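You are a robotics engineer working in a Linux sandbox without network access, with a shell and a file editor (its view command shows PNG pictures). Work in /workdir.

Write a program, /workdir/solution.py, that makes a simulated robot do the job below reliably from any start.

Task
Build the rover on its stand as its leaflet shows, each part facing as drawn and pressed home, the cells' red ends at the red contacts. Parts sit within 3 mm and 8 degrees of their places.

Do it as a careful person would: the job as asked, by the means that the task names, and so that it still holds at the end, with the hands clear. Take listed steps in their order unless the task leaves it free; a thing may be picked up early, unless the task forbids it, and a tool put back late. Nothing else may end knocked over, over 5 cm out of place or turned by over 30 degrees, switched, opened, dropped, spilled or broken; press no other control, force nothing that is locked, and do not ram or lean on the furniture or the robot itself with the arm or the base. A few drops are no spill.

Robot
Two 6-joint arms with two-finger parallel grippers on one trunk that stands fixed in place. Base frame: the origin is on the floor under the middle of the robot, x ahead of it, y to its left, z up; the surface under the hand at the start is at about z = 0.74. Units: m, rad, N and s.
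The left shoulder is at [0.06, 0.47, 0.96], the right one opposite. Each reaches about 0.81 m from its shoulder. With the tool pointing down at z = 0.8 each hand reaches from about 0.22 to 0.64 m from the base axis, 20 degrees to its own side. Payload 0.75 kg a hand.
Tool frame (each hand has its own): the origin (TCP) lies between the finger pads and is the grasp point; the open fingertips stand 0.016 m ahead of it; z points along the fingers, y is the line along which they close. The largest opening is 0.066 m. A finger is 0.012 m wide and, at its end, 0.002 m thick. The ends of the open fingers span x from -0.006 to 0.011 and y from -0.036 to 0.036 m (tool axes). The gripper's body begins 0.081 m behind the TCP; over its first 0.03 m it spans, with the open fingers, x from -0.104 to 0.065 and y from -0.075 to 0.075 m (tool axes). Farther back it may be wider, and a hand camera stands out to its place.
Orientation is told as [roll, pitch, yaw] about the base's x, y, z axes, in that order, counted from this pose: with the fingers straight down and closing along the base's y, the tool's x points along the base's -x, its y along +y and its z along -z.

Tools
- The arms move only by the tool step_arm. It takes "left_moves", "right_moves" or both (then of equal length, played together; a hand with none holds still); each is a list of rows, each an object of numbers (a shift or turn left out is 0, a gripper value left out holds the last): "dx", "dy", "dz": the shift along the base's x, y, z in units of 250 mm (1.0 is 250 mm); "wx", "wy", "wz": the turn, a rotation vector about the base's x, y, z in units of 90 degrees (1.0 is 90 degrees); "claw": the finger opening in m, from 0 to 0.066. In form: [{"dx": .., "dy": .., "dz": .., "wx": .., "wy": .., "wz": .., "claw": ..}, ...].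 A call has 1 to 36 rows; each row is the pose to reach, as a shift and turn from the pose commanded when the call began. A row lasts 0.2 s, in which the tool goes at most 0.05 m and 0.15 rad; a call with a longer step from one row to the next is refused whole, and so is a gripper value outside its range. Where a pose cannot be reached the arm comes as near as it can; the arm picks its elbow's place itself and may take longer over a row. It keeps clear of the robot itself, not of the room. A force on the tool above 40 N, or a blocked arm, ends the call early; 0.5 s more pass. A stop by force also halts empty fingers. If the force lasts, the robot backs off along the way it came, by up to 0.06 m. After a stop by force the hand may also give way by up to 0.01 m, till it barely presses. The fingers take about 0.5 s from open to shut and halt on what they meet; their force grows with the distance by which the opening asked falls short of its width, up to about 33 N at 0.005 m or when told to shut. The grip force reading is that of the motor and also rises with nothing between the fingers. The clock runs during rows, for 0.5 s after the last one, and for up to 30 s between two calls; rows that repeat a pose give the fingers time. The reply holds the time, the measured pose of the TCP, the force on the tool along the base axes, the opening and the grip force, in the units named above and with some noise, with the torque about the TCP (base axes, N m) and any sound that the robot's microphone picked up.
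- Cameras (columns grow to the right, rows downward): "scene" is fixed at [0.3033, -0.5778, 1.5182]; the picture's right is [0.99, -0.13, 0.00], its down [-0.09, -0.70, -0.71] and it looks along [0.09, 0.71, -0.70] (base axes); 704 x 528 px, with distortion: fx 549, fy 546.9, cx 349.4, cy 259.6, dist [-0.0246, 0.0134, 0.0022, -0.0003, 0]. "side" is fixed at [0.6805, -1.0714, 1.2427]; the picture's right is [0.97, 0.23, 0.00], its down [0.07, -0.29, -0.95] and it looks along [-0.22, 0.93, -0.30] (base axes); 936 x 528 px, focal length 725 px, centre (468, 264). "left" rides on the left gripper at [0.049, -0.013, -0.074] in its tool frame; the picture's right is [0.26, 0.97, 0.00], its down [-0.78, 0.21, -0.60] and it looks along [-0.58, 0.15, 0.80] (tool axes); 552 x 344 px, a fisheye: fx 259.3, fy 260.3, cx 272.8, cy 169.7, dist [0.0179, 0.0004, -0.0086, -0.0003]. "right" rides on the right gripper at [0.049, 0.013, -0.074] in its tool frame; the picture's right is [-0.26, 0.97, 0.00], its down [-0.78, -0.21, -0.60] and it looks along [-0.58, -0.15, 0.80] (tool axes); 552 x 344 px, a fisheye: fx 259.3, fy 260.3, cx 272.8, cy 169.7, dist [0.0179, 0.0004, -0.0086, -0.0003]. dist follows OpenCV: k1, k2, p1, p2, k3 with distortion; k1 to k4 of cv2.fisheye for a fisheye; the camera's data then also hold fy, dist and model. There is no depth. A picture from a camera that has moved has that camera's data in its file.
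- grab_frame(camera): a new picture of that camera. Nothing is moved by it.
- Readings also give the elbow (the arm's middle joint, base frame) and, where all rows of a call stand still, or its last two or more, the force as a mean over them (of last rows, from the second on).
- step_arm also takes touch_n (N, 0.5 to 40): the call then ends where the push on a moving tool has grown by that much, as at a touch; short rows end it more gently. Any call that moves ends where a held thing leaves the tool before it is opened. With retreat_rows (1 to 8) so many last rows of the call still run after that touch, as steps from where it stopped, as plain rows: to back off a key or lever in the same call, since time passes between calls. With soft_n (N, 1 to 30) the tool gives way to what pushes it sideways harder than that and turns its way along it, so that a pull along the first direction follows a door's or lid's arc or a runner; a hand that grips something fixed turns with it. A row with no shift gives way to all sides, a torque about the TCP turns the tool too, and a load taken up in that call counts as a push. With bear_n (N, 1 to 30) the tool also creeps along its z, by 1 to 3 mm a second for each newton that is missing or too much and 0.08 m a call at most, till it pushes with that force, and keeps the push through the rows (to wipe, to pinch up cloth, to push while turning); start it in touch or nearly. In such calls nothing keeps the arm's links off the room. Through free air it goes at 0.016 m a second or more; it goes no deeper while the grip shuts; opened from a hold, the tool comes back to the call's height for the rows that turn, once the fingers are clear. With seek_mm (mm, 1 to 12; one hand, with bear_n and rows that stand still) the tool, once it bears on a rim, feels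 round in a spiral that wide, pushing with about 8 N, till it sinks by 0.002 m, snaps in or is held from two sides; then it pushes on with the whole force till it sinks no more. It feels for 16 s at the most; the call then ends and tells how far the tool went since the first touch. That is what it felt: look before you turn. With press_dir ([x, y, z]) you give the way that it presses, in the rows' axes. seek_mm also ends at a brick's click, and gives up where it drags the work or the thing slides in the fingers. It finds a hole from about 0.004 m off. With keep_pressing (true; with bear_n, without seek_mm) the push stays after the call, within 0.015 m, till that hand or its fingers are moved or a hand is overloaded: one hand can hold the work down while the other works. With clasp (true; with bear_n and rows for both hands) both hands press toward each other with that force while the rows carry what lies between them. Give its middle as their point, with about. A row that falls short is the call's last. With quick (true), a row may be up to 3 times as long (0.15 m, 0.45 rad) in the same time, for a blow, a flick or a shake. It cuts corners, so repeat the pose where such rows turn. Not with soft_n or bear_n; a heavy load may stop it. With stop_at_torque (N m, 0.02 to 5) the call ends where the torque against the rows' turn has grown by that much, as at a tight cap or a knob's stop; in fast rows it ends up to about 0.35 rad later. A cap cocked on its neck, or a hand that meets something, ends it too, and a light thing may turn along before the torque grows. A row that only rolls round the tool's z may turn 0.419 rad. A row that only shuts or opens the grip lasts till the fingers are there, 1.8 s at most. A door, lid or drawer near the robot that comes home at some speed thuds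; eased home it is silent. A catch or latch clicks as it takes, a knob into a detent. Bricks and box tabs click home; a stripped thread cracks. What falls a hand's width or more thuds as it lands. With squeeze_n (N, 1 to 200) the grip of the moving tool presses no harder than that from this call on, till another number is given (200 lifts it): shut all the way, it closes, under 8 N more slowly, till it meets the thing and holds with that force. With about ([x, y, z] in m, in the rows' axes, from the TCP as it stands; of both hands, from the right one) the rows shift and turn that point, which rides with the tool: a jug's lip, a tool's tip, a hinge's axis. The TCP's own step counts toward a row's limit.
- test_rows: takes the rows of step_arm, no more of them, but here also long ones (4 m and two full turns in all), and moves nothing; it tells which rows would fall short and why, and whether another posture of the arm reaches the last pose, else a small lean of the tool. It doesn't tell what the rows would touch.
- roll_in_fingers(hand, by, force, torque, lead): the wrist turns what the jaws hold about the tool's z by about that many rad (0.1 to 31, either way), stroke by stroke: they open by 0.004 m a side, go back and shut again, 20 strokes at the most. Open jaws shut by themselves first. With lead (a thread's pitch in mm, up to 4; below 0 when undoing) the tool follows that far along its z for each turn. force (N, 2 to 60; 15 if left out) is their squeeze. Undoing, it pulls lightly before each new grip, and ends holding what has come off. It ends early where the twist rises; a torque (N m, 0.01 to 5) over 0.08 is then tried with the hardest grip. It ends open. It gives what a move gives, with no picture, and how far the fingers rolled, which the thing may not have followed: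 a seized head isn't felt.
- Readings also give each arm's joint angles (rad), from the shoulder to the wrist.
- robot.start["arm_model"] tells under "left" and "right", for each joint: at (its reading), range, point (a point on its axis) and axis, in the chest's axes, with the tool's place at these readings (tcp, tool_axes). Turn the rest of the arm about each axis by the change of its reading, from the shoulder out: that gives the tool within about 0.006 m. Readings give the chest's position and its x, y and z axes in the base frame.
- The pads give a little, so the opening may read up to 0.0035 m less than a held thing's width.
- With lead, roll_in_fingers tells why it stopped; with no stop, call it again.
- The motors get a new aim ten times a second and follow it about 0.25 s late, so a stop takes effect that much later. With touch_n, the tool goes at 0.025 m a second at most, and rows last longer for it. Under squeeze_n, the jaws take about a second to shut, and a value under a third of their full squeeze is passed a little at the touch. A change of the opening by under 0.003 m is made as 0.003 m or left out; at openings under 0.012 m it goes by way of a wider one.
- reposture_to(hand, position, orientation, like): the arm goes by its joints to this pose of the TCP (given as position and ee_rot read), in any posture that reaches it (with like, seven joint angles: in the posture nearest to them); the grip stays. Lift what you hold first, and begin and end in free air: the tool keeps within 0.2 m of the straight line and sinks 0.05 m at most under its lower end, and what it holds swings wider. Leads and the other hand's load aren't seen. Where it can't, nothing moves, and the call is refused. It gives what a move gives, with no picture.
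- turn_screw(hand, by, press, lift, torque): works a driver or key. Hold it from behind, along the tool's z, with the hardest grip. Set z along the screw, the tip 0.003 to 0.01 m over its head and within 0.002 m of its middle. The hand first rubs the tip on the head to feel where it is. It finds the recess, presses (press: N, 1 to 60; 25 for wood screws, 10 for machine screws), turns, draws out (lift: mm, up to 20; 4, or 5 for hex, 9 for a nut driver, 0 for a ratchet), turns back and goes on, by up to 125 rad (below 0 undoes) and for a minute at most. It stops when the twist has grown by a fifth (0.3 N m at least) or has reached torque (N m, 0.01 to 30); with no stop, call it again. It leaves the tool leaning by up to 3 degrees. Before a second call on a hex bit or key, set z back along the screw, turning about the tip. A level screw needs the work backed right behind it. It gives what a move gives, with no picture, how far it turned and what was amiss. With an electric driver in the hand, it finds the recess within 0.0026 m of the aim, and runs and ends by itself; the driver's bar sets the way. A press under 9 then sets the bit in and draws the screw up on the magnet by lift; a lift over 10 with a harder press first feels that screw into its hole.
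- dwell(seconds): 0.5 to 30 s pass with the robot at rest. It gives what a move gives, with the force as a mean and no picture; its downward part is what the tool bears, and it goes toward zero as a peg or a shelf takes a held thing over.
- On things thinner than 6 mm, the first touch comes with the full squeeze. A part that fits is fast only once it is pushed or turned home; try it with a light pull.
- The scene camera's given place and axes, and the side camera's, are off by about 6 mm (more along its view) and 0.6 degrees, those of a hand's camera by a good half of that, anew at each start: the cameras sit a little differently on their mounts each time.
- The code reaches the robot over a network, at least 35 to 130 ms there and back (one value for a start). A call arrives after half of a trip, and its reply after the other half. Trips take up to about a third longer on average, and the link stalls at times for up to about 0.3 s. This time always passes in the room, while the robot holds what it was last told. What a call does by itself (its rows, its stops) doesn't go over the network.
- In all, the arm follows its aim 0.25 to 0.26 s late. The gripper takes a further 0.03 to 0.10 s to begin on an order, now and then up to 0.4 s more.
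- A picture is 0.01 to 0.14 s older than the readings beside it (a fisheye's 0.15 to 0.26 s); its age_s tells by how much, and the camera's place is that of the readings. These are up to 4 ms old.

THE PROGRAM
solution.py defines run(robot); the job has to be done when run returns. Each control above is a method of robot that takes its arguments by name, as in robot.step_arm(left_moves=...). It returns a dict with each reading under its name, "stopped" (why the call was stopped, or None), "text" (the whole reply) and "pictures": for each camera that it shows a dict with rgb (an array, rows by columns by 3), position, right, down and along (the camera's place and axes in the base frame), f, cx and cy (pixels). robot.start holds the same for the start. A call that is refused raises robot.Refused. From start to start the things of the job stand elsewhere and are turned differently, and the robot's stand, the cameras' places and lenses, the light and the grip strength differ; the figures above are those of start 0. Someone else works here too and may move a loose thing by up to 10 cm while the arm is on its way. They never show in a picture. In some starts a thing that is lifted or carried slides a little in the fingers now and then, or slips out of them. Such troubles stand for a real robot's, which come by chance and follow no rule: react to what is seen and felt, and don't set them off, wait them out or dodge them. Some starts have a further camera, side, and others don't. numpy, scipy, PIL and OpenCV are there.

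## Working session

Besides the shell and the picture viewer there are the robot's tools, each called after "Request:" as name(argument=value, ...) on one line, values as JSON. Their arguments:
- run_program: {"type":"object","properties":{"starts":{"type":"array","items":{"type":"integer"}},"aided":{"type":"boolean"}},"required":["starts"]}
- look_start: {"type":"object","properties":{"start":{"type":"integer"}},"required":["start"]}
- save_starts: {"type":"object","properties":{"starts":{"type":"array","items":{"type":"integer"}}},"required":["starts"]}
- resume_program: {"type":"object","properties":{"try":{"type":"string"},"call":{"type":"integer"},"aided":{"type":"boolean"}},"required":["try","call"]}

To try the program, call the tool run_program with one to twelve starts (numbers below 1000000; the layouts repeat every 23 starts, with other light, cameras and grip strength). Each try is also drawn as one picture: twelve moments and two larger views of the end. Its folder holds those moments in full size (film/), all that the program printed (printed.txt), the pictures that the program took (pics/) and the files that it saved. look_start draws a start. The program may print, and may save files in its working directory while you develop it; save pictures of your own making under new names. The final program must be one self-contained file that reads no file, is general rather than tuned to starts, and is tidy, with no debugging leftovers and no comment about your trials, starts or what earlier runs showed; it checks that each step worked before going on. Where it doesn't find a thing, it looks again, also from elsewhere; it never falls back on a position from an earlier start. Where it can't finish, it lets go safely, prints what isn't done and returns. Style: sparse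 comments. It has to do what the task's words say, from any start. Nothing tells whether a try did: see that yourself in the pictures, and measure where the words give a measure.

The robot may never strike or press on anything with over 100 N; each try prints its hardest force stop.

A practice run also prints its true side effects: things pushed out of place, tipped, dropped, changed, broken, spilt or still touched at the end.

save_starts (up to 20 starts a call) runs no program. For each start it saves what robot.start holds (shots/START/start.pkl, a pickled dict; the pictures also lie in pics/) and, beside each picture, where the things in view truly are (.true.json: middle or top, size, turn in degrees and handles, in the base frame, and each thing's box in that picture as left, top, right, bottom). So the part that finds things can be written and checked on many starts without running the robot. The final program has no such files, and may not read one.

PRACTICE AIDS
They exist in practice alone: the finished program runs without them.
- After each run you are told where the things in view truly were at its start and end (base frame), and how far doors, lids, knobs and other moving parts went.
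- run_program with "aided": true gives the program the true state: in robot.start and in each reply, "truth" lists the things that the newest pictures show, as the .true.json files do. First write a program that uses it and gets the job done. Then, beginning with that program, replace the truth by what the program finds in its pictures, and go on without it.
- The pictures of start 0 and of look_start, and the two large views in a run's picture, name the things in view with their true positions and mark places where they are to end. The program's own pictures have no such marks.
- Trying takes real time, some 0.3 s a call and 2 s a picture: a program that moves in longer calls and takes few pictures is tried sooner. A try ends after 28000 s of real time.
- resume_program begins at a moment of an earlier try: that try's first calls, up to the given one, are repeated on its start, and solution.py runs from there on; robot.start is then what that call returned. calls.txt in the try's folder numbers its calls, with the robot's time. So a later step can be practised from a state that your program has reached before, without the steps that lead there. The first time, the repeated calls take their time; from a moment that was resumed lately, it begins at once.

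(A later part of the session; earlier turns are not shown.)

Request:
run_program(starts=[0,4,6,13,20,9], aided=true)

```text
start 0: the program ran to its end; ended at 1391 s after 989 calls; force stops 1, the hardest at 40 N; side effects: rv camera on the floor; picture: runs/014_start0/film.png
truly, at the start (base frame, m): rover wheel middle [0.555, 0.439, 0.771], turned 0.0 degrees; rover wheel middle [0.555, 0.393, 0.771], turned 0.0 degrees; rover wheel middle [0.555, 0.347, 0.771], turned 0.0 degrees; rover wheel middle [0.555, 0.301, 0.771], turned 0.0 degrees; rover cell middle [0.347, 0.29, 0.753], turned -90.0 degrees; rover cell middle [0.387, 0.29, 0.753], turned -90.0 degrees; rover computer middle [0.407, 0.452, 0.755], turned -121.0 degrees; rover heat sink middle [0.475, 0.059, 0.748], turned -136.0 degrees; motor board middle [0.412, 0.023, 0.752], turned 110.0 degrees; rover fuse middle [0.473, -0.225, 0.743], turned -89.0 degrees; rover lamp middle [0.302, 0.065, 0.752], turned 10.0 degrees; rover lamp middle [0.639, -0.219, 0.752], turned 109.0 degrees; laser scanner middle [0.288, 0.163, 0.758], turned 95.0 degrees; camera mast middle [0.439, -0.124, 0.751], turned -9.0 degrees; range sensor middle [0.324, -0.044, 0.747], turned 17.0 degrees; rover bumper middle [0.33, -0.179, 0.75], turned -114.0 degrees
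truly, at the end (base frame, m): rover wheel middle [0.555, 0.439, 0.771], turned 0.0 degrees; rover wheel middle [0.418, 0.187, 0.78], turned -180.0 degrees; rover wheel middle [0.418, 0.073, 0.78], turned 0.0 degrees; rover wheel middle [0.522, 0.073, 0.78], turned 0.0 degrees; rover cell middle [0.453, 0.13, 0.805], turned -90.0 degrees; rover cell middle [0.487, 0.13, 0.805], turned -90.0 degrees; rover computer middle [0.47, 0.13, 0.829], turned -90.0 degrees; rover heat sink middle [0.476, 0.13, 0.832], turned 91.0 degrees; motor board middle [0.443, 0.13, 0.833], turned -90.0 degrees; rover fuse middle [0.527, 0.101, 0.806], turned -91.0 degrees; rover lamp middle [0.404, 0.099, 0.808], turned 37.0 degrees; rover lamp middle [0.404, 0.161, 0.808], turned -154.0 degrees; laser scanner middle [0.55, 0.13, 0.823], turned 141.0 degrees; camera mast middle [0.34, 0.045, 0.009], turned 44.0 degrees; range sensor middle [0.375, 0.13, 0.814], turned -91.0 degrees; rover bumper middle [0.358, 0.13, 0.806], turned 89.0 degrees
t 1391 cpu 101 pics 169 calls 989 seated 14

start 4: the program ran to its end; ended at 1859 s after 1303 calls; force stops 0; side effects: none; picture: runs/014_start4/film.png
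truly, at the start (base frame, m): rover wheel middle [0.505, 0.239, 0.771], turned 0.0 degrees; rover wheel middle [0.505, 0.193, 0.771], turned 0.0 degrees; rover wheel middle [0.505, 0.147, 0.771], turned 0.0 degrees; rover wheel middle [0.505, 0.101, 0.771], turned 0.0 degrees; rover cell middle [0.297, 0.09, 0.753], turned -90.0 degrees; rover cell middle [0.337, 0.09, 0.753], turned -90.0 degrees; rover computer middle [0.305, 0.189, 0.756], turned -23.0 degrees; rover heat sink middle [0.432, 0.084, 0.748], turned 22.0 degrees; motor board middle [0.662, -0.378, 0.752], turned -84.0 degrees; rover fuse middle [0.417, -0.437, 0.743], turned 12.0 degrees; rover lamp middle [0.518, -0.341, 0.756], turned 157.0 degrees; rover lamp middle [0.572, -0.339, 0.752], turned -24.0 degrees; laser scanner middle [0.296, -0.18, 0.758], turned 123.0 degrees; camera mast middle [0.33, -0.424, 0.749], turned -36.0 degrees; range sensor middle [0.364, -0.345, 0.747], turned -23.0 degrees; rover bumper middle [0.361, -0.234, 0.75], turned -88.0 degrees
truly, at the end (base frame, m): rover wheel middle [0.369, -0.013, 0.78], turned 0.0 degrees; rover wheel middle [0.473, -0.013, 0.78], turned 0.0 degrees; rover wheel middle [0.368, -0.127, 0.78], turned 180.0 degrees; rover wheel middle [0.472, -0.127, 0.78], turned 0.0 degrees; rover cell middle [0.404, -0.07, 0.805], turned -91.0 degrees; rover cell middle [0.438, -0.07, 0.805], turned -90.0 degrees; rover computer middle [0.305, 0.189, 0.756], turned -23.0 degrees; rover heat sink middle [0.422, -0.07, 0.814], turned -90.0 degrees; motor board middle [0.389, -0.07, 0.817], turned -120.0 degrees; rover fuse middle [0.477, -0.1, 0.806], turned 90.0 degrees; rover lamp middle [0.354, -0.101, 0.807], turned -31.0 degrees; rover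 lamp middle [0.355, -0.039, 0.808], turned -77.0 degrees; laser scanner middle [0.5, -0.07, 0.823], turned 47.0 degrees; camera mast middle [0.353, -0.07, 0.847], turned -90.0 degrees; range sensor middle [0.583, -0.381, 0.747], turned -24.0 degrees; rover bumper middle [0.308, -0.07, 0.806], turned -90.0 degrees
t 1859 cpu 175 pics 293 calls 1303 seated 12

start 6: the program ran to its end; ended at 1672 s after 1134 calls; force stops 0; side effects: none; picture: runs/014_start6/film.png
truly, at the start (base frame, m): rover wheel middle [0.505, 0.139, 0.771], turned 0.0 degrees; rover wheel middle [0.505, 0.093, 0.771], turned 0.0 degrees; rover wheel middle [0.505, 0.047, 0.771], turned 0.0 degrees; rover wheel middle [0.505, 0.001, 0.771], turned 0.0 degrees; rover cell middle [0.297, -0.01, 0.753], turned -90.0 degrees; rover cell middle [0.337, -0.01, 0.753], turned -90.0 degrees; rover computer middle [0.403, 0.177, 0.748], turned 176.0 degrees; rover heat sink middle [0.298, -0.094, 0.748], turned 146.0 degrees; motor board middle [0.353, -0.294, 0.752], turned 155.0 degrees; rover fuse middle [0.605, -0.334, 0.743], turned 34.0 degrees; rover lamp middle [0.342, -0.45, 0.752], turned 19.0 degrees; rover lamp middle [0.498, -0.362, 0.756], turned -105.0 degrees; laser scanner middle [0.481, -0.283, 0.758], turned 169.0 degrees; camera mast middle [0.436, -0.57, 0.749], turned -33.0 degrees; range sensor middle [0.663, -0.421, 0.747], turned 57.0 degrees; rover bumper middle [0.562, -0.249, 0.75], turned -69.0 degrees
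truly, at the end (base frame, m): rover wheel middle [0.505, 0.139, 0.771], turned 0.0 degrees; rover wheel middle [0.505, 0.093, 0.771], turned 0.0 degrees; rover wheel middle [0.471, -0.113, 0.78], turned -180.0 degrees; rover wheel middle [0.472, -0.227, 0.78], turned 0.0 degrees; rover cell middle [0.403, -0.17, 0.806], turned -90.0 degrees; rover cell middle [0.437, -0.17, 0.805], turned -90.0 degrees; rover computer middle [0.42, -0.17, 0.829], turned -90.0 degrees; rover heat sink middle [0.426, -0.17, 0.832], turned -180.0 degrees; motor board middle [0.393, -0.17, 0.833], turned -90.0 degrees; rover fuse middle [0.477, -0.199, 0.806], turned -91.0 degrees; rover lamp middle [0.354, -0.139, 0.808], turned -59.0 degrees; rover lamp middle [0.354, -0.201, 0.808], turned -32.0 degrees; laser scanner middle [0.5, -0.17, 0.823], turned 123.0 degrees; camera mast middle [0.217, -0.153, 0.748], turned 67.0 degrees; range sensor middle [0.325, -0.17, 0.814], turned -89.0 degrees; rover bumper middle [0.308, -0.17, 0.806], turned -90.0 degrees
t 1672 cpu 147 pics 241 calls 1134 seated 13

start 13: the program ran to its end; ended at 1813 s after 1153 calls; force stops 0; side effects: none; picture: runs/014_start13/film.png
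truly, at the start (base frame, m): rover wheel middle [0.555, 0.339, 0.771], turned 0.0 degrees; rover wheel middle [0.555, 0.293, 0.771], turned 0.0 degrees; rover wheel middle [0.555, 0.247, 0.771], turned 0.0 degrees; rover wheel middle [0.555, 0.201, 0.771], turned 0.0 degrees; rover cell middle [0.347, 0.19, 0.753], turned -90.0 degrees; rover cell middle [0.387, 0.19, 0.753], turned -90.0 degrees; rover computer middle [0.552, 0.418, 0.748], turned -154.0 degrees; rover heat sink middle [0.458, 0.236, 0.748], turned 124.0 degrees; motor board middle [0.438, -0.308, 0.749], turned 177.0 degrees; rover fuse middle [0.31, 0.03, 0.743], turned 148.0 degrees; rover lamp middle [0.663, -0.207, 0.752], turned -27.0 degrees; rover lamp middle [0.487, -0.328, 0.752], turned -123.0 degrees; laser scanner middle [0.331, -0.309, 0.758], turned 1.0 degrees; camera mast middle [0.633, 0.057, 0.749], turned -101.0 degrees; range sensor middle [0.589, -0.218, 0.75], turned 16.0 degrees; rover bumper middle [0.519, -0.092, 0.746], turned -76.0 degrees
truly, at the end (base frame, m): rover wheel middle [0.555, 0.339, 0.771], turned 0.0 degrees; rover wheel middle [0.555, 0.293, 0.771], turned 0.0 degrees; rover wheel middle [0.418, -0.027, 0.78], turned 0.0 degrees; rover wheel middle [0.522, -0.027, 0.78], turned -180.0 degrees; rover cell middle [0.453, 0.03, 0.805], turned -90.0 degrees; rover cell middle [0.487, 0.03, 0.805], turned -89.0 degrees; rover computer middle [0.47, 0.03, 0.829], turned -89.0 degrees; rover heat sink middle [0.476, 0.03, 0.832], turned 0.0 degrees; motor board middle [0.443, 0.03, 0.833], turned -91.0 degrees; rover fuse middle [0.527, 0.001, 0.806], turned -90.0 degrees; rover lamp middle [0.404, -0.001, 0.808], turned -83.0 degrees; rover lamp middle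 [0.404, 0.061, 0.808], turned 146.0 degrees; laser scanner middle [0.55, 0.03, 0.823], turned -130.0 degrees; camera mast middle [0.661, 0.039, 0.749], turned -68.0 degrees; range sensor middle [0.375, 0.03, 0.814], turned -90.0 degrees; rover bumper middle [0.358, 0.029, 0.806], turned -89.0 degrees
t 1813 cpu 143 pics 280 calls 1153 seated 13

start 20: the program ran to its end; ended at 3147 s after 2000 calls; force stops 2, the hardest at 44 N; side effects: none; picture: runs/014_start20/film.png
truly, at the start (base frame, m): rover wheel middle [0.555, 0.189, 0.771], turned 0.0 degrees; rover wheel middle [0.555, 0.143, 0.771], turned 0.0 degrees; rover wheel middle [0.555, 0.097, 0.771], turned 0.0 degrees; rover wheel middle [0.555, 0.051, 0.771], turned 0.0 degrees; rover cell middle [0.347, 0.04, 0.753], turned -90.0 degrees; rover cell middle [0.387, 0.04, 0.753], turned -90.0 degrees; rover computer middle [0.431, 0.236, 0.748], turned -78.0 degrees; rover heat sink middle [0.508, -0.22, 0.748], turned 137.0 degrees; motor board middle [0.493, 0.013, 0.752], turned 128.0 degrees; rover fuse middle [0.303, -0.213, 0.743], turned -151.0 degrees; rover lamp middle [0.696, -0.404, 0.752], turned 6.0 degrees; rover lamp middle [0.277, -0.255, 0.752], turned 177.0 degrees; laser scanner middle [0.302, -0.043, 0.758], turned -23.0 degrees; camera mast middle [0.402, -0.24, 0.749], turned 33.0 degrees; range sensor middle [0.492, -0.409, 0.749], turned -62.0 degrees; rover bumper middle [0.59, -0.191, 0.75], turned 148.0 degrees
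truly, at the end (base frame, m): rover wheel middle [0.555, 0.189, 0.771], turned 0.0 degrees; rover wheel middle [0.555, 0.143, 0.771], turned 0.0 degrees; rover wheel middle [0.522, -0.063, 0.78], turned 0.0 degrees; rover wheel middle [0.418, -0.177, 0.78], turned 0.0 degrees; rover cell middle [0.453, -0.12, 0.805], turned -88.0 degrees; rover cell middle [0.487, -0.12, 0.805], turned -89.0 degrees; rover computer middle [0.47, -0.12, 0.831], turned -90.0 degrees; rover heat sink middle [0.466, -0.033, 0.75], turned 73.0 degrees; motor board middle [0.5, 0.015, 0.752], turned 131.0 degrees; rover fuse middle [0.527, -0.149, 0.806], turned -90.0 degrees; rover lamp middle [0.404, -0.089, 0.808], turned -31.0 degrees; rover lamp middle [0.404, -0.151, 0.808], turned 62.0 degrees; laser scanner middle [0.55, -0.12, 0.823], turned 21.0 degrees; camera mast middle [0.389, -0.104, 0.814], turned 90.0 degrees; range sensor middle [0.492, -0.409, 0.749], turned -62.0 degrees; rover bumper middle [0.271, -0.131, 0.746], turned -113.0 degrees
t 3147 cpu 228 pics 379 calls 2000 seated 8

start 9: the program ran to its end; ended at 6 s after 3 calls; force stops 0; side effects: none; picture: runs/014_start9/film.png
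truly, at the start (base frame, m): rover wheel middle [0.555, 0.289, 0.771], turned 0.0 degrees; rover wheel middle [0.555, 0.243, 0.771], turned 0.0 degrees; rover wheel middle [0.555, 0.197, 0.771], turned 0.0 degrees; rover wheel middle [0.555, 0.151, 0.771], turned 0.0 degrees; rover cell middle [0.347, 0.14, 0.753], turned -90.0 degrees; rover cell middle [0.387, 0.14, 0.753], turned -90.0 degrees; rover computer middle [0.346, 0.324, 0.748], turned -125.0 degrees; rover heat sink middle [0.467, 0.355, 0.748], turned -32.0 degrees; motor board middle [0.525, -0.239, 0.752], turned 82.0 degrees; rover fuse middle [0.732, -0.249, 0.743], turned -20.0 degrees; rover lamp middle [0.309, -0.214, 0.752], turned 152.0 degrees; rover lamp middle [0.516, -0.184, 0.752], turned -176.0 degrees; laser scanner middle [0.386, -0.138, 0.758], turned -23.0 degrees; camera mast middle [0.532, -0.101, 0.749], turned -87.0 degrees; range sensor middle [0.616, 0.021, 0.747], turned 158.0 degrees; rover bumper middle [0.603, -0.221, 0.752], turned 11.0 degrees
truly, at the end (base frame, m): rover wheel middle [0.555, 0.289, 0.771], turned 0.0 degrees; rover wheel middle [0.555, 0.243, 0.771], turned 0.0 degrees; rover wheel middle [0.555, 0.197, 0.771], turned 0.0 degrees; rover wheel middle [0.555, 0.151, 0.771], turned 0.0 degrees; rover cell middle [0.347, 0.14, 0.753], turned -90.0 degrees; rover cell middle [0.387, 0.14, 0.753], turned -90.0 degrees; rover computer middle [0.346, 0.324, 0.748], turned -125.0 degrees; rover heat sink middle [0.467, 0.355, 0.748], turned -32.0 degrees; motor board middle [0.525, -0.239, 0.752], turned 82.0 degrees; rover fuse middle [0.732, -0.249, 0.743], turned -20.0 degrees; rover lamp middle [0.309, -0.214, 0.752], turned 152.0 degrees; rover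 lamp middle [0.516, -0.184, 0.752], turned -176.0 degrees; laser scanner middle [0.386, -0.138, 0.758], turned -23.0 degrees; camera mast middle [0.532, -0.101, 0.749], turned -87.0 degrees; range sensor middle [0.616, 0.021, 0.747], turned 158.0 degrees; rover bumper middle [0.603, -0.221, 0.752], turned 11.0 degrees
Not finished: the chassis isn't in sight
t 5 cpu 1 pics 1 calls 3 seated 0
```

```bash
cd /workdir; grep -v "identify\|examine\|  press\|  eased\| ~ None heard: snap\|slid -\?0" runs/014_start0/dbg.txt | cut -c1-150 | head -210
```

```text
  99 c44 p19 pick cell left total 1.2 value 0.0 sweeps 0 (0, 0) 18.0 [-0.3 -0.  -1. ] [ 0.9  0.  12.5]
 118 c56 p20 closed cell [-0.4 -0.2] gap 17.0 of 18.0 33.1
 120 c58 p21 grip cell 1.43 gap 17.0 [ 0.   0.  -0.8 -0.2  1.1 -0.3]
 120 c58 p21 next cell left [('insert', 0.1)]
 124 c60 p22 grip cell 1.43 gap 17.0 [ 0.1 -0.1  0.6 -0.1 -2.6  0.1]
 126 c62 p23 grip cell 1.40 gap 17.0 [ 0.   0.   0.  -0.1  0.2 -0. ]
 126 c62 p23 peck cell 0 [0. 0. 0.]
 137 c72 p23   feel [ 0.3 -0.4  4.8] push 4.3 [-0.3 -0.5  4.9]
 144 c79 p24 after cell True 1.45 [-0.4  1.5  1.2  3.7  1.8 -0.4]
 151 c83 p26 pick cell left total 1.8 value 0.0 sweeps 0 (0, 0) 18.0 [-1.   0.  -0.3] [ 3.5 -0.   9.9]
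 167 c95 p27 closed cell [-0.8  0.2] gap 17.0 of 18.0 32.7
 168 c97 p28 grip cell 1.42 gap 17.0 [ 0.1  0.  -1.4 -0.1  1.1 -0.1]
 168 c97 p28 next cell left [('insert', 0.1)]
 172 c99 p29 grip cell 1.36 gap 17.0 [ 0.1 -0.   0.5 -0.1 -1.9 -0. ]
 174 c101 p30 grip cell 1.36 gap 17.0 [ 0.   0.   0.  -0.2 -0.6  0. ]
 174 c101 p30 peck cell 0 [0. 0. 0.]
 186 c112 p30   feel [ 0.1 -0.5  5.6] push 3.6 [ 0.9 -1.2  3.3]
 194 c120 p31 after cell True 1.42 [-0.6  1.   1.5  4.1 -0.6 -0.3]
 204 c125 p33 pick fuse right total 10.8 value 7.8 sweeps 1 (0, 0) 20.0 [-1.  0.  0.] [ 3.6 -0.  10. ]
 217 c135 p34 !! the fingers can't get round the fuse
 222 c139 p36 pick fuse right total 11.0 value 7.8 sweeps 1 (0, 0) 20.0 [-1.  0.  0.] [ 3.6 -0.  10. ]
 242 c151 p37 closed fuse [-0.8 -1.4] gap 18.2 of 20.0 32.7
 243 c153 p38 grip fuse 1.61 gap 18.2 [-0.6 -0.6  0.2 -1.2 -0.7  0.2]
 243 c153 p38 next fuse right [('insert', inf), ('hand_over', 8.6)]
 250 c156 p39 grip fuse 1.23 gap 18.2 [-0.3  0.   0.5  0.4  1.2  1.1]
 263 c166 p40 closed fuse [-0.9  0.2] gap 18.0 of 19.0 33.0
 272 c171 p41 grip fuse 1.45 gap 17.7 [ 0.7  0.2  3.9 -0.8 -2.7  0. ]
 272 c171 p41 next fuse left [('insert', 0.3)]
 277 c173 p42 grip fuse 1.72 gap 17.7 [-0.3  0.1  1.  -0.4  0.5  0.5]
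 279 c175 p43 grip fuse 1.53 gap 17.7 [-0.2  0.1  0.4 -0.2  0.5 -0.2]
 279 c175 p43 peck fuse 0 [0. 0. 0.]
 284 c180 p43   feel [-0.1 -1.5  5.2] push 6.3 [ 0.  -0.3  6.7]
 287 c181 p43   feel [ 0.7 -1.5  5. ] push 4.2 [0.4 0.4 4.6]
 288 c182 p43   feel [ 0.8 -1.4  5. ] push 6.7 [ 1.1 -1.3  7.1]
 291 c183 p43   feel [ 0.9 -1.3  5. ] push 5.8 [-1.   1.3  6.2]
 291 c183 p43   feel [ 0.9 -1.3  5. ] push 5.8 [-1.   1.3  6.2]
 296 c188 p44 grip fuse 1.55 gap 17.7 [-0.1  0.   0.2 -0.   0.3 -0. ]
 296 c188 p44 peck fuse 1 [0.  0.2 0. ]
 305 c197 p44   feel [ 2.9 -0.7  3.6] push 4.7 [-4.   5.1  5.8]
 314 c205 p45 after fuse True 1.09 [ 1.1 -0.1 -1.  -0.  -1.  -0.8]
 322 c209 p47 pick lamp left total 0.3 value 0.1 sweeps 0 (0, 0) 14.0 [-0.  0. -1.] [ 0.   0.  15.2]
 334 c218 p48 closed lamp [1.1 0.1] gap 12.5 of 14.0 33.5
 336 c220 p49 grip lamp 0.77 gap 12.5 [-0.4  0.1  0.1  0.5  0.8 -0. ]
 336 c220 p49 next lamp left [('insert', 0.3)]
 339 c222 p50 grip lamp 0.76 gap 12.5 [-0.   0.  -0.1  0.1  0.  -0.1]
 340 c224 p51 grip lamp 0.76 gap 12.5 [ 0.2 -0.  -0.   0.1  0.3  0. ]
 340 c224 p51 peck lamp 0 [0. 0. 0.]
 348 c231 p51   feel [ 0.3  1.1 -0.2] push 0.2 [-2.7  2.   1. ]
 356 c239 p52 after lamp True 0.80 [ 0.5  0.1 -1.2  0.2 -1.2 -0.2]
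 367 c244 p54 pick lamp right total 1.7 value 1.1 sweeps 0 (0, 0) 14.0 [-0.7 -0.2 -0.7] [-0.  0. 17.]
 383 c256 p55 closed lamp [-0.4  0.4] gap 12.3 of 14.0 33.1
 385 c258 p56 grip lamp 0.74 gap 12.3 [ 0.1 -0.1  0.2  0.2  0.8  0.2]
 385 c258 p56 next lamp right [('insert', 1.0)]
 399 c262 p57 grip lamp 0.69 gap 12.3 [-0.2  0.   0.1 -0.1 -0.9 -0.1]
 401 c264 p58 grip lamp 0.68 gap 12.3 [ 0.  -0.   0.   0.2 -0.   0.1]
 401 c264 p58 peck lamp 0 [0. 0. 0.]
 408 c271 p58   feel [-0.2  0.6  0.5] push 1.2 [-1.3 -3.2  1.4]
 419 c281 p59 after lamp True 0.76 [-0.   1.3 -0.7  2.1  0.  -0.6]
 433 c288 p62 !! the computer isn't where it was seen
 449 c298 p67 pick computer left total 2.1 value 1.4 sweeps 0 (0, 0) 16.8 [ 0. -0. -1.] [35.5  0.   9.1]
 466 c309 p68 closed computer [-0.6  0.3] gap 15.8 of 16.8 33.6
 468 c311 p69 grip computer 1.52 gap 15.8 [ 0.1  0.1 -0.4  0.1 -0.3 -0.1]
 468 c311 p69 next computer left [('insert', 1.5)]
 473 c313 p70 grip computer 1.56 gap 15.8 [ 0.  -0.   0.1  0.1  0.2  0.1]
 475 c315 p71 grip computer 1.46 gap 15.8 [-0.   0.   0.   0.1 -0.1  0. ]
 475 c315 p71 peck computer 0 [0. 0. 0.]
 479 c319 p71   feel [ 1.9 -0.4  4.8] push 5.5 [ 1.3 -0.7  5.5]
 482 c320 p71   feel [-0.2 -1.   3.6] push 0.2 [-2.3  1.1  0.2]
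 483 c321 p71   feel [-0.4 -0.4  0.4] push 3.1 [ 2.1 -0.1  3.1]
 492 c329 p72 after computer True 1.77 [-0.3 -0.6 -0.7 -0.6 -0.2  0.3]
 502 c334 p74 pick heat sink left total 1.2 value 0.5 sweeps 0 (0, 0) 20.0 [ 0.   0.5 -0.9] [ 0.  0. 13.]
 516 c345 p75 closed heat sink [0.4 0.4] gap 18.7 of 20.0 32.3
 518 c347 p76 grip heat sink 1.98 gap 18.7 [-1.7  0.1 -1.4  0.2  0.3 -0.2]
 518 c347 p76 next heat sink left [('insert', 0.9)]
 526 c350 p77 grip heat sink 2.08 gap 18.7 [ 0.4 -0.  -0.6 -0.4 -0.  -0. ]
 528 c352 p78 grip heat sink 1.76 gap 18.7 [-0.  -0.   0.   0.1  0.   0. ]
 528 c352 p78 peck heat sink 0 [0. 0. 0.]
 535 c358 p78   feel [ 0.7 -0.9  1.3] push 4.9 [-0.9  2.   4.5]
 547 c371 p79 grip heat sink 1.70 gap 18.7 [ 0.5 -0.1 -0.7 -0.1  0.1  0. ]
 547 c371 p79 unsnapped heat sink [ 0.2 -0.6  1.8 -0.7  0.   0.6]
 551 c374 p80 after heat sink False 1.31 [ 0.1 -0.7  1.2 -0.   0.2  0.4]
 558 c377 p81 touch left [ 13.1   0.  101.9] [-0.1  0.  -1. ] cost 0.1
 570 c388 p82 pressed home heat sink True
 579 c393 p84 pick motor board right total 8.1 value 7.4 sweeps 1 (0, 0) 40.0 [-0.7  0.   0.7] [4.5 0.  8.3]
 600 c404 p85 closed motor board [-2.3 -0.3] gap 38.7 of 40.0 33.4
 602 c406 p86 grip motor board 1.62 gap 38.7 [-0.7 -0.2  0.2  1.5 -0.1  0.6]
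 602 c406 p86 next motor board right [('insert', inf), ('hand_over', 8.3)]
 612 c409 p87 grip motor board 1.72 gap 38.7 [1.7 0.  0.8 1.  4.2 0.7]
 633 c424 p88 closed motor board [ 0.4 -0.2] gap 8.3 of 8.6 33.2
 641 c429 p89 grip motor board 1.07 gap 8.3 [0.2 0.2 0.9 0.4 1.3 0.4]
 641 c429 p89 next motor board left [('insert', 0.3)]
 648 c432 p90 grip motor board 0.87 gap 8.3 [ 0.   0.  -0.  -0.7 -0.4 -0.2]
 649 c434 p91 grip motor board 1.02 gap 8.3 [-0.  -0.   0.2  0.4 -0.3  0.1]
 649 c434 p91 peck motor board 0 [0. 0. 0.]
 658 c442 p91   feel [-0.3 -0.4  1.2] push 4.7 [-2.6  2.1  5.8]
 666 c450 p92 after motor board True 1.39 [-0.1 -0.6 -0.2  0.9  0.6  0.4]
 673 c454 p94 pick scanner left total 0.2 value 0.1 sweeps 0 (0, 0) 42.0 [-0.1  0.2 -1. ] [-0.  0. 27.]
 688 c466 p95 closed scanner [ 0.2 -0.4] gap 40.0 of 42.0 32.8
 689 c468 p96 grip scanner 1.24 gap 40.0 [ 0.2  0.  -0.1  0.7  0.  -0.4]
 689 c468 p96 next scanner left [('insert', 0.1)]
 694 c470 p97 grip scanner 1.16 gap 40.0 [ 0.1  0.  -0.   0.   0.  -0. ]
 699 c472 p98 touch right [-26.9 -10.  102.3] [ 0.7  0.4 -0.6] cost 3.7
 708 c480 p98 steady 11.5 [-0.2 -1.6 12.5]
 709 c482 p99 grip scanner 1.18 gap 40.0 [-0.   0.1  0.  -0.1  0.   0.1]
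 709 c482 p99 peck scanner 0 [0. 0. 0.]
 721 c493 p99   feel [ 0.9 -0.7  0.8] push 3.7 [-4.8  3.4  4.4]
 735 c506 p100 after scanner True 1.26 [ 0.3 -0.4 -0.5  0.2  0.1  0.2]
 745 c511 p102 pick bumper right total 1.0 value 0.6 sweeps 0 (0, 0) 12.0 [ 0.   0.5 -0.9] [ 0.  0. 17.]
 758 c521 p103 closed bumper [0.4 0.1] gap 10.7 of 12.0 33.2
 760 c523 p104 grip bumper 1.32 gap 10.7 [ 0.7 -0.3 -0.2  0.7 -2.3 -0.6]
 760 c523 p104 next bumper right [('insert', 0.5)]
 769 c526 p105 grip bumper 1.30 gap 10.7 [ 1.6  0.1 -0.9  1.4 -0.7  0.6]
 774 c528 p106 touch left [ 74.    0.  101.5] [-0.  -0.3 -1. ] cost 1.4
 781 c534 p106 steady 12.2 [-2.1  1.1 13.9]
 782 c536 p107 grip bumper 1.30 gap 10.7 [-1.  -0.1  0.4 -0.7  0.2 -0.5]
 782 c536 p107 peck bumper 0 [0. 0. 0.]
 791 c544 p107   feel [0.2 0.7 2.4] push 4.8 [-2.8 -3.8  4.7]
 807 c559 p108 after bumper True 1.59 [-0.3  0.2 -1.4 -1.1  1.1 -0.6]
 817 c564 p110 pick range sensor right total 8.2 value 6.8 sweeps 1 (0, 0) 10.0 [-1.   0.   0.3] [2.3 0.  4.8]
 832 c574 p111 closed range sensor [0.7 0.7] gap 9.0 of 10.0 33.3
 833 c576 p112 grip range sensor 1.62 gap 9.0 [ 1.7  0.   0.3 -0.2  1.1  0.9]
 833 c576 p112 next range sensor right [('insert', inf), ('hand_over', 7.7)]
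 841 c579 p113 grip range sensor 1.59 gap 9.0 [ 0.1  0.1 -0.1  0.   1.3 -0.3]
 858 c590 p114 closed range sensor [-2.8  0.2] gap 43.7 of 45.0 33.5
 866 c595 p115 grip range sensor 0.95 gap 43.7 [ 0.5  0.1 -0.1 -0.2 -0.   0. ]
 866 c595 p115 next range sensor left [('insert', 0.6)]
 871 c597 p116 grip range sensor 0.63 gap 43.7 [ 0.3 -0.1 -0.3  0.4  1.2  0.2]
 876 c599 p117 touch right [42.6 -7.  98.1] [ 0.2  0.8 -0.5] cost 5.8
 883 c606 p117 steady 11.7 [ 0.7  0.8 12.5]
 885 c608 p118 grip range sensor 0.76 gap 43.7 [ 0.  -0.  -0.1 -0.   0.  -0. ]
 885 c608 p118 peck range sensor 0 [0. 0. 0.]
 894 c617 p118   feel [0.8 0.1 0.3] push 3.5 [-1.5  2.1  4.2]
 906 c628 p119 after range sensor True 0.75 [ 0.4 -0.3 -0.7 -0.3  0.2 -0.9]
 917 c633 p121 pick mast right total 6.7 value 6.6 sweeps 1 (0, 0) 13.2 [-1.  0.  0.] [ 0.   0.  30.5]
 932 c644 p122 closed mast [-0.8  0.8] gap 13.0 of 13.2 32.6
 934 c646 p123 grip mast 0.67 gap 13.0 [ 0.7  0.3 -2.  -0.1  1.6 -1.2]
 934 c646 p123 next mast right [('insert', inf), ('hand_over', 7.9)]
 947 c650 p124 grip mast 1.03 gap 12.7 [-0.1 -0.  -0.9  0.6  1.   0.8]
 963 c662 p125 closed mast [-0.9  0.4] gap 33.0 of 34.0 32.7
 971 c667 p126 grip mast 0.83 gap 33.0 [0.4 0.3 0.3 0.1 4.8 0.3]
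 971 c667 p126 next mast left [('insert', 1.1)]
 975 c669 p127 grip mast 0.52 gap 33.0 [1.7 0.2 1.4 0.2 1.8 0.8]
 982 c672 p128 touch right [42.6 -7.  98.1] [ 0.2  0.8 -0.5] cost 4.4
 990 c679 p128 steady 12.1 [ 0.2 -1.2 14.8]
 991 c681 p129 grip mast 0.48 gap 33.0 [-0.  -0.1  0.   0.2  0.1  0.1]
 991 c681 p129 peck mast 0 [0. 0. 0.]
 999 c688 p129   feel [ 1.3 -1.8  7.1] push 9.6 [-1.   0.1 10.8]
1010 c700 p130 grip mast 0.49 gap 33.0 [-1.7  0.8  1.9 -1.7 -3.3 -1.3]
1010 c700 p130 unsnapped mast [ 7.4 -0.8  7.6  0.7 -4.1  1.3]
1016 c704 p130 !! the mast doesn't go in
1016 c705 p131 grip mast 0.53 gap 33.0 [-0.6 -0.3 -0.1 -1.  -0.6 -2.4]
1016 c705 p131 next mast left [('insert', 1.2)]
1022 c708 p132 grip mast 0.73 gap 33.0 [ 1.  -0.  -0.6 -0.4  2.2 -0.9]
1027 c710 p133 touch right [42.6 -7.  98.1] [ 0.2  0.8 -0.5] cost 4.4
1041 c722 p133 steady 12.3 [-1.8 -1.9 13.5]
1042 c724 p134 grip mast 0.51 gap 32.8 [-0.  -0.   0.2  0.2 -0.3  0.1]
1042 c724 p134 peck mast 0 [0. 0. 0.]
1050 c731 p134   feel [ 1.6 -0.9  6.8] push 7.8 [-3.8  3.9  8.6]
1063 c745 p135 grip mast 0.53 gap 32.8 [-0.   0.1 -0.1 -0.4 -0.  -0.4]
1063 c745 p135 unsnapped mast [ 0.7 -0.7  6.9  0.4 -0.5  0.3]
1063 c746 p135   ~ None heard: thud, thud, thud
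1072 c752 p136 after mast False -0.49 [ 0.2 -0.3  5.   0.3 -0.4  1.7]
1077 c753 p136 !! the left hand finds no way to press
1077 c753 p136 !! the left hand finds no way to press
1077 c753 p136 !! the left hand finds no way to press
1077 c753 p136 !! the left hand finds no way to press
1077 c753 p136 !! the left hand finds no way to press
1077 c753 p136 GAVE UP mast
1083 c757 p138 pick wheel left total 4.0 value 3.7 sweeps 0 (0, 0) 54.0 [-1. -0. -0.] [0. 5. 0.]
1096 c767 p139 closed wheel [-0.2 -0. ] gap 53.5 of 54.0 32.7
1098 c769 p140 grip wheel 1.11 gap 53.5 [-0.6 -0.3  0.   0.  -1.2 -1.8]
1098 c769 p140 next wheel left [('insert', 3.8)]
1103 c771 p141 grip wheel 1.24 gap 53.0 [ 1.9  0.  -1.8  0.2  4.2  1.2]
1105 c773 p142 grip wheel 1.15 gap 53.0 [ 0.1 -0.1 -0.4 -0.1 -0.2  0.1]
1105 c773 p142 peck wheel 0 [0. 0. 0.]
1106 c774 p142   feel [  6.3 -20.6  12.7] push 4.9 [ 4.  -3.9 -0.8]
1109 c775 p142   feel [  5.9 -22.6  16.1] push 6.9 [ 3.8 -5.9 -0.1]
1112 c776 p142   feel [  8.1 -20.9  18.9] push -0.3 [-1.5  1.3 -1. ]
1114 c777 p142   feel [  7.4 -18.3  13.5] push 4.6 [ 4.4 -3.6 -1.1]
1114 c777 p142   feel [  7.4 -18.3  13.5] push 4.6 [ 4.4 -3.6 -1.1]
1120 c782 p143 grip wheel 1.18 gap 53.0 [-2.2  0.6  4.6 -0.   0.3 -2.9]
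1120 c782 p143 peck wheel 1 [0. 0. 0.]
1136 c797 p143   feel [-1.8 -1.8 -1.2] push 4.7 [ 8.2 -9.9 -3.6]
1148 c809 p144 after wheel True 1.35 [ 0.7  0.9 -0.7 -0.9 -0.3  1.3]
1156 c813 p146 pick wheel left total 1.8 value 1.6 sweeps 0 (0, 0) 54.0 [-0.8  0.5 -0.2] [0. 0. 0.]
1171 c823 p147 closed wheel [-1.   0.1] gap 53.0 of 54.0 32.4
1173 c825 p148 grip wheel 0.83 gap 53.0 [ 0.4  0.2  1.2  0.2  0.9 -0.5]
1173 c825 p148 next wheel left [('insert', 1.7)]
1181 c828 p149 grip wheel 0.82 gap 53.0 [-0.  -0.2  0.1 -0.   0.1 -0.1]
1184 c830 p150 grip wheel 0.71 gap 53.0 [ 0.2  0.  -0.1  0.   0.2 -0.1]
1184 c830 p150 peck wheel 0 [0. 0. 0.]
1198 c844 p150   feel [-0.  -0.8 -0.3] push 4.8 [  5.8 -10.3  -6.4]
1211 c855 p151 after wheel True 1.03 [ 0.3  0.1 -0.2  0.   0.7 -0.4]
1223 c860 p153 pick wheel left total 0.9 value 0.4 sweeps 0 (0, 0) 54.0 [ 0.1  0.9 -0.5] [-0.  0. -0.]
1243 c873 p154 closed wheel [1.1 1.4] gap 54.8 of 54.0 33.1
1244 c875 p155 grip wheel 1.82 gap 54.8 [ 0.7 -0.5  0.3  0.7 -0.7 -0. ]
1244 c875 p155 next wheel left [('insert', 0.5)]
1258 c879 p156 grip wheel 1.66 gap 54.8 [-0.4 -0.1 -0.1  0.2 -4.3 -0.2]
1260 c881 p157 grip wheel 1.63 gap 54.8 [ 0.2  0.1 -0.3 -0.7 -0.6 -0.8]
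1260 c881 p157 peck wheel 0 [0. 0. 0.]
1265 c885 p157   feel [ 1.1 15.   1.4] push 3.9 [-6.7  4.8  3.6]
1266 c886 p157   feel [-0.6  9.5  1.8] push 0.2 [-0.3  1.1 -1. ]
1267 c887 p157   feel [-0.4  9.1  2.1] push 0.3 [-2.2  1.2 -1.1]
1271 c889 p157   feel [-0.6  6.3  3.5] push 0.8 [0.1 1.7 0.1]
1295 c914 p158 grip wheel 1.58 gap 54.8 [ 0.2  0.   0.2  0.5  3.  -0.8]
1295 c914 p158 unsnapped wheel [-0.7  6.3  1.1  2.   1.3  0.2]
1299 c917 p159 after wheel False 1.67 [-1.3  8.7  0.2  0.1  1.1  2. ]
1299 c917 p159 !! the left hand finds no way to press
1299 c917 p159 !! the left hand finds no way to press
1299 c917 p159 !! the left hand finds no way to press
```

```bash
cd /workdir && wc -l src/*.py && cat tmp/dryall.txt | head -80 && ls -d */ | head -50
```

```text
   256 src/a_geom.py
    20 src/a_zcolours.py
    72 src/b_kin.py
   167 src/c_models.py
   369 src/d_vis.py
   306 src/e_arm.py
   282 src/f_bench.py
   192 src/g_parts.py
   153 src/h_search.py
   174 src/i_plan.py
   348 src/j_build.py
  2339 total
== 462,129 0
   0 pick cell left total 1.3 value 0.0 sweeps 0 (0, 0) 18.0 [ 0. -0. -1.] [ 0.   0.  12.6]
  14 next cell left [('insert', 0.0)]
  32 pick cell left total 1.3 value 0.0 sweeps 0 (0, 0) 18.0 [ 0. -0. -1.] [ 0.   0.  12.6]
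  45 next cell left [('insert', 0.0)]
  65 pick fuse right total 10.7 value 7.8 sweeps 1 (0, 0) 20.0 [-1.  0.  0.] [ 3.6 -0.  10. ]
  81 next fuse right [('insert', inf), ('hand_over', 8.6)]
 105 next fuse left [('insert', 0.4)]
 121 pick lamp left total 0.3 value 0.1 sweeps 0 (0, 0) 14.0 [-0.  0. -1.] [ 0.   0.  15.2]
 137 next lamp left [('insert', 0.0)]
 157 pick lamp right total 1.6 value 1.0 sweeps 0 (0, 0) 14.0 [-0.2 -0.7 -0.7] [ 0. -0. 17.]
 174 next lamp right [('insert', 0.9)]
 192 pick computer left total 1.8 value 1.1 sweeps 0 (0, 0) 9.2 [ 0. -0. -1.] [-27.    0.    6.8]
 212 next computer left [('insert', 1.1)]
 226 pick heat sink left total 2.3 value 1.1 sweeps 0 (0, 0) 20.0 [ 0.3  0.  -1. ] [-7.  0. 13.]
 242 next heat sink left [('insert', 1.1)]
 255 pick motor board right total 8.1 value 7.4 sweeps 1 (0, 0) 40.0 [-0.7  0.   0.7] [4.5 0.  8.3]
 274 next motor board right [('insert', inf), ('hand_over', 8.5)]
 299 next motor board left [('insert', 0.3)]
 321 pick scanner left total 0.1 value 0.1 sweeps 0 (0, 0) 42.0 [-0.1 -0.2 -1. ] [ 0.  0. 27.]
 333 next scanner left [('insert', 0.1)]
 341 touch right [-26.9 -10.  102.3] [ 0.7  0.4 -0.6] cost 3.7
 368 pick bumper right total 0.9 value 0.5 sweeps 0 (0, 0) 12.0 [-0.  -0.5 -0.9] [ 0.  0. 17.]
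 385 next bumper right [('insert', 0.4)]
 398 touch left [ 74.    0.  101.5] [-0.  -0.3 -1. ] cost 1.5
 422 pick range sensor right total 8.3 value 6.8 sweeps 1 (0, 0) 10.0 [-1.   0.   0.3] [2.3 0.  4.8]
 444 next range sensor right [('insert', inf), ('hand_over', 7.7)]
 478 next range sensor left [('insert', 0.4)]
 490 touch right [ 74.    0.  101.5] [ 0.4  0.7 -0.6] cost 4.2
 516 pick mast right total 7.0 value 6.6 sweeps 1 (0, 0) 34.0 [-1.   0.  -0.3] [ 5.9  0.  93. ]
 536 next mast right [('insert', inf), ('hand_over', 8.4), ('set_down', 6.2)]
 552 pick mast left total 1.2 value 0.7 sweeps 0 (0, 0) 34.0 [-0.5  0.  -0.9] [-2.  0. 83.]
 571 next mast left [('insert', 0.7)]
 578 no hold
 592 pick wheel left total 4.2 value 3.8 sweeps 0 (0, 0) 54.0 [ 0. -0. -1.] [ 0. -5.  0.]
 606 next wheel left [('insert', 3.8)]
 625 pick wheel left total 2.5 value 2.5 sweeps 0 (0, 0) 54.0 [ 0.  -0.3 -1. ] [0. 0. 0.]
 637 next wheel left [('insert', 2.5)]
 662 pick wheel left total 0.9 value 0.4 sweeps 0 (0, 0) 54.0 [ 0.  -0.9 -0.5] [0. 0. 0.]
 662 pick wheel left total 0.9 value 0.4 sweeps 0 (0, 0) 54.0 [ 0.  -0.9 -0.5] [0. 0. 0.]
 679 next wheel left [('insert', 0.4)]
 696 pick wheel left total 0.9 value 0.4 sweeps 0 (0, 0) 54.0 [ 0.  -0.9 -0.5] [0. 0. 0.]
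 709 next wheel left [('insert', 0.4)]
cpu 25.12485098838806 t 726.9999999999997
== 462,129 4
Traceback (most recent call last):
  File "/workdir/tmp/dry.py", line 37, in <module>
    B=bench_at(sys.argv[1],eval(sys.argv[2]) if len(sys.argv)>2 else None); t=time.time()
  File "/workdir/tmp/dry.py", line 30, in bench_at
    b=offline(run,Dry); c=centre(int(run.split('start')[1])) if xy is None else np.r_[xy,740]
  File "<string>", line 69, in offline
  File "/workdir/src/h_search.py", line 81, in identify
    dbg("identify", part.name, spot, scores[:2], len(views))
    ~~~^^^^^^^^^^^^^^^^^^^^^^^^^^^^^^^^^^^^^^^^^^^^^^^^^^^^^
  File "/workdir/tmp/dry.py", line 5, in dbg
    if not str(a[0]).startswith(QUIET): print('%4.0f'%B.link.reply['t'],*a)
                                                      ^
NameError: name 'B' is not defined
== 462,129 13
Traceback (most recent call last):
  File "/workdir/tmp/dry.py", line 37, in <module>
    B=bench_at(sys.argv[1],eval(sys.argv[2]) if len(sys.argv)>2 else None); t=time.time()
  File "/workdir/tmp/dry.py", line 30, in bench_at
    b=offline(run,Dry); c=centre(int(run.split('start')[1])) if xy is None else np.r_[xy,740]
  File "<string>", line 69, in offline
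  File "/workdir/src/h_search.py", line 81, in identify
    dbg("identify", part.name, spot, scores[:2], len(views))
    ~~~^^^^^^^^^^^^^^^^^^^^^^^^^^^^^^^^^^^^^^^^^^^^^^^^^^^^^
  File "/workdir/tmp/dry.py", line 5, in dbg
    if not str(a[0]).startswith(QUIET): print('%4.0f'%B.link.reply['t'],*a)
                                                      ^
NameError: name 'B' is not defined
== 462,129 20
Traceback (most recent call last):
  File "/workdir/tmp/dry.py", line 37, in <module>
    B=bench_at(sys.argv[1],eval(sys.argv[2]) if len(sys.argv)>2 else None); t=time.time()
  File "/workdir/tmp/dry.py", line 30, in bench_at
    b=offline(run,Dry); c=centre(int(run.split('start')[1])) if xy is None else np.r_[xy,740]
  File "<string>", line 69, in offline
  File "/workdir/src/h_search.py", line 81, in identify
pics/
runs/
shots/
src/
start0/
tmp/
```

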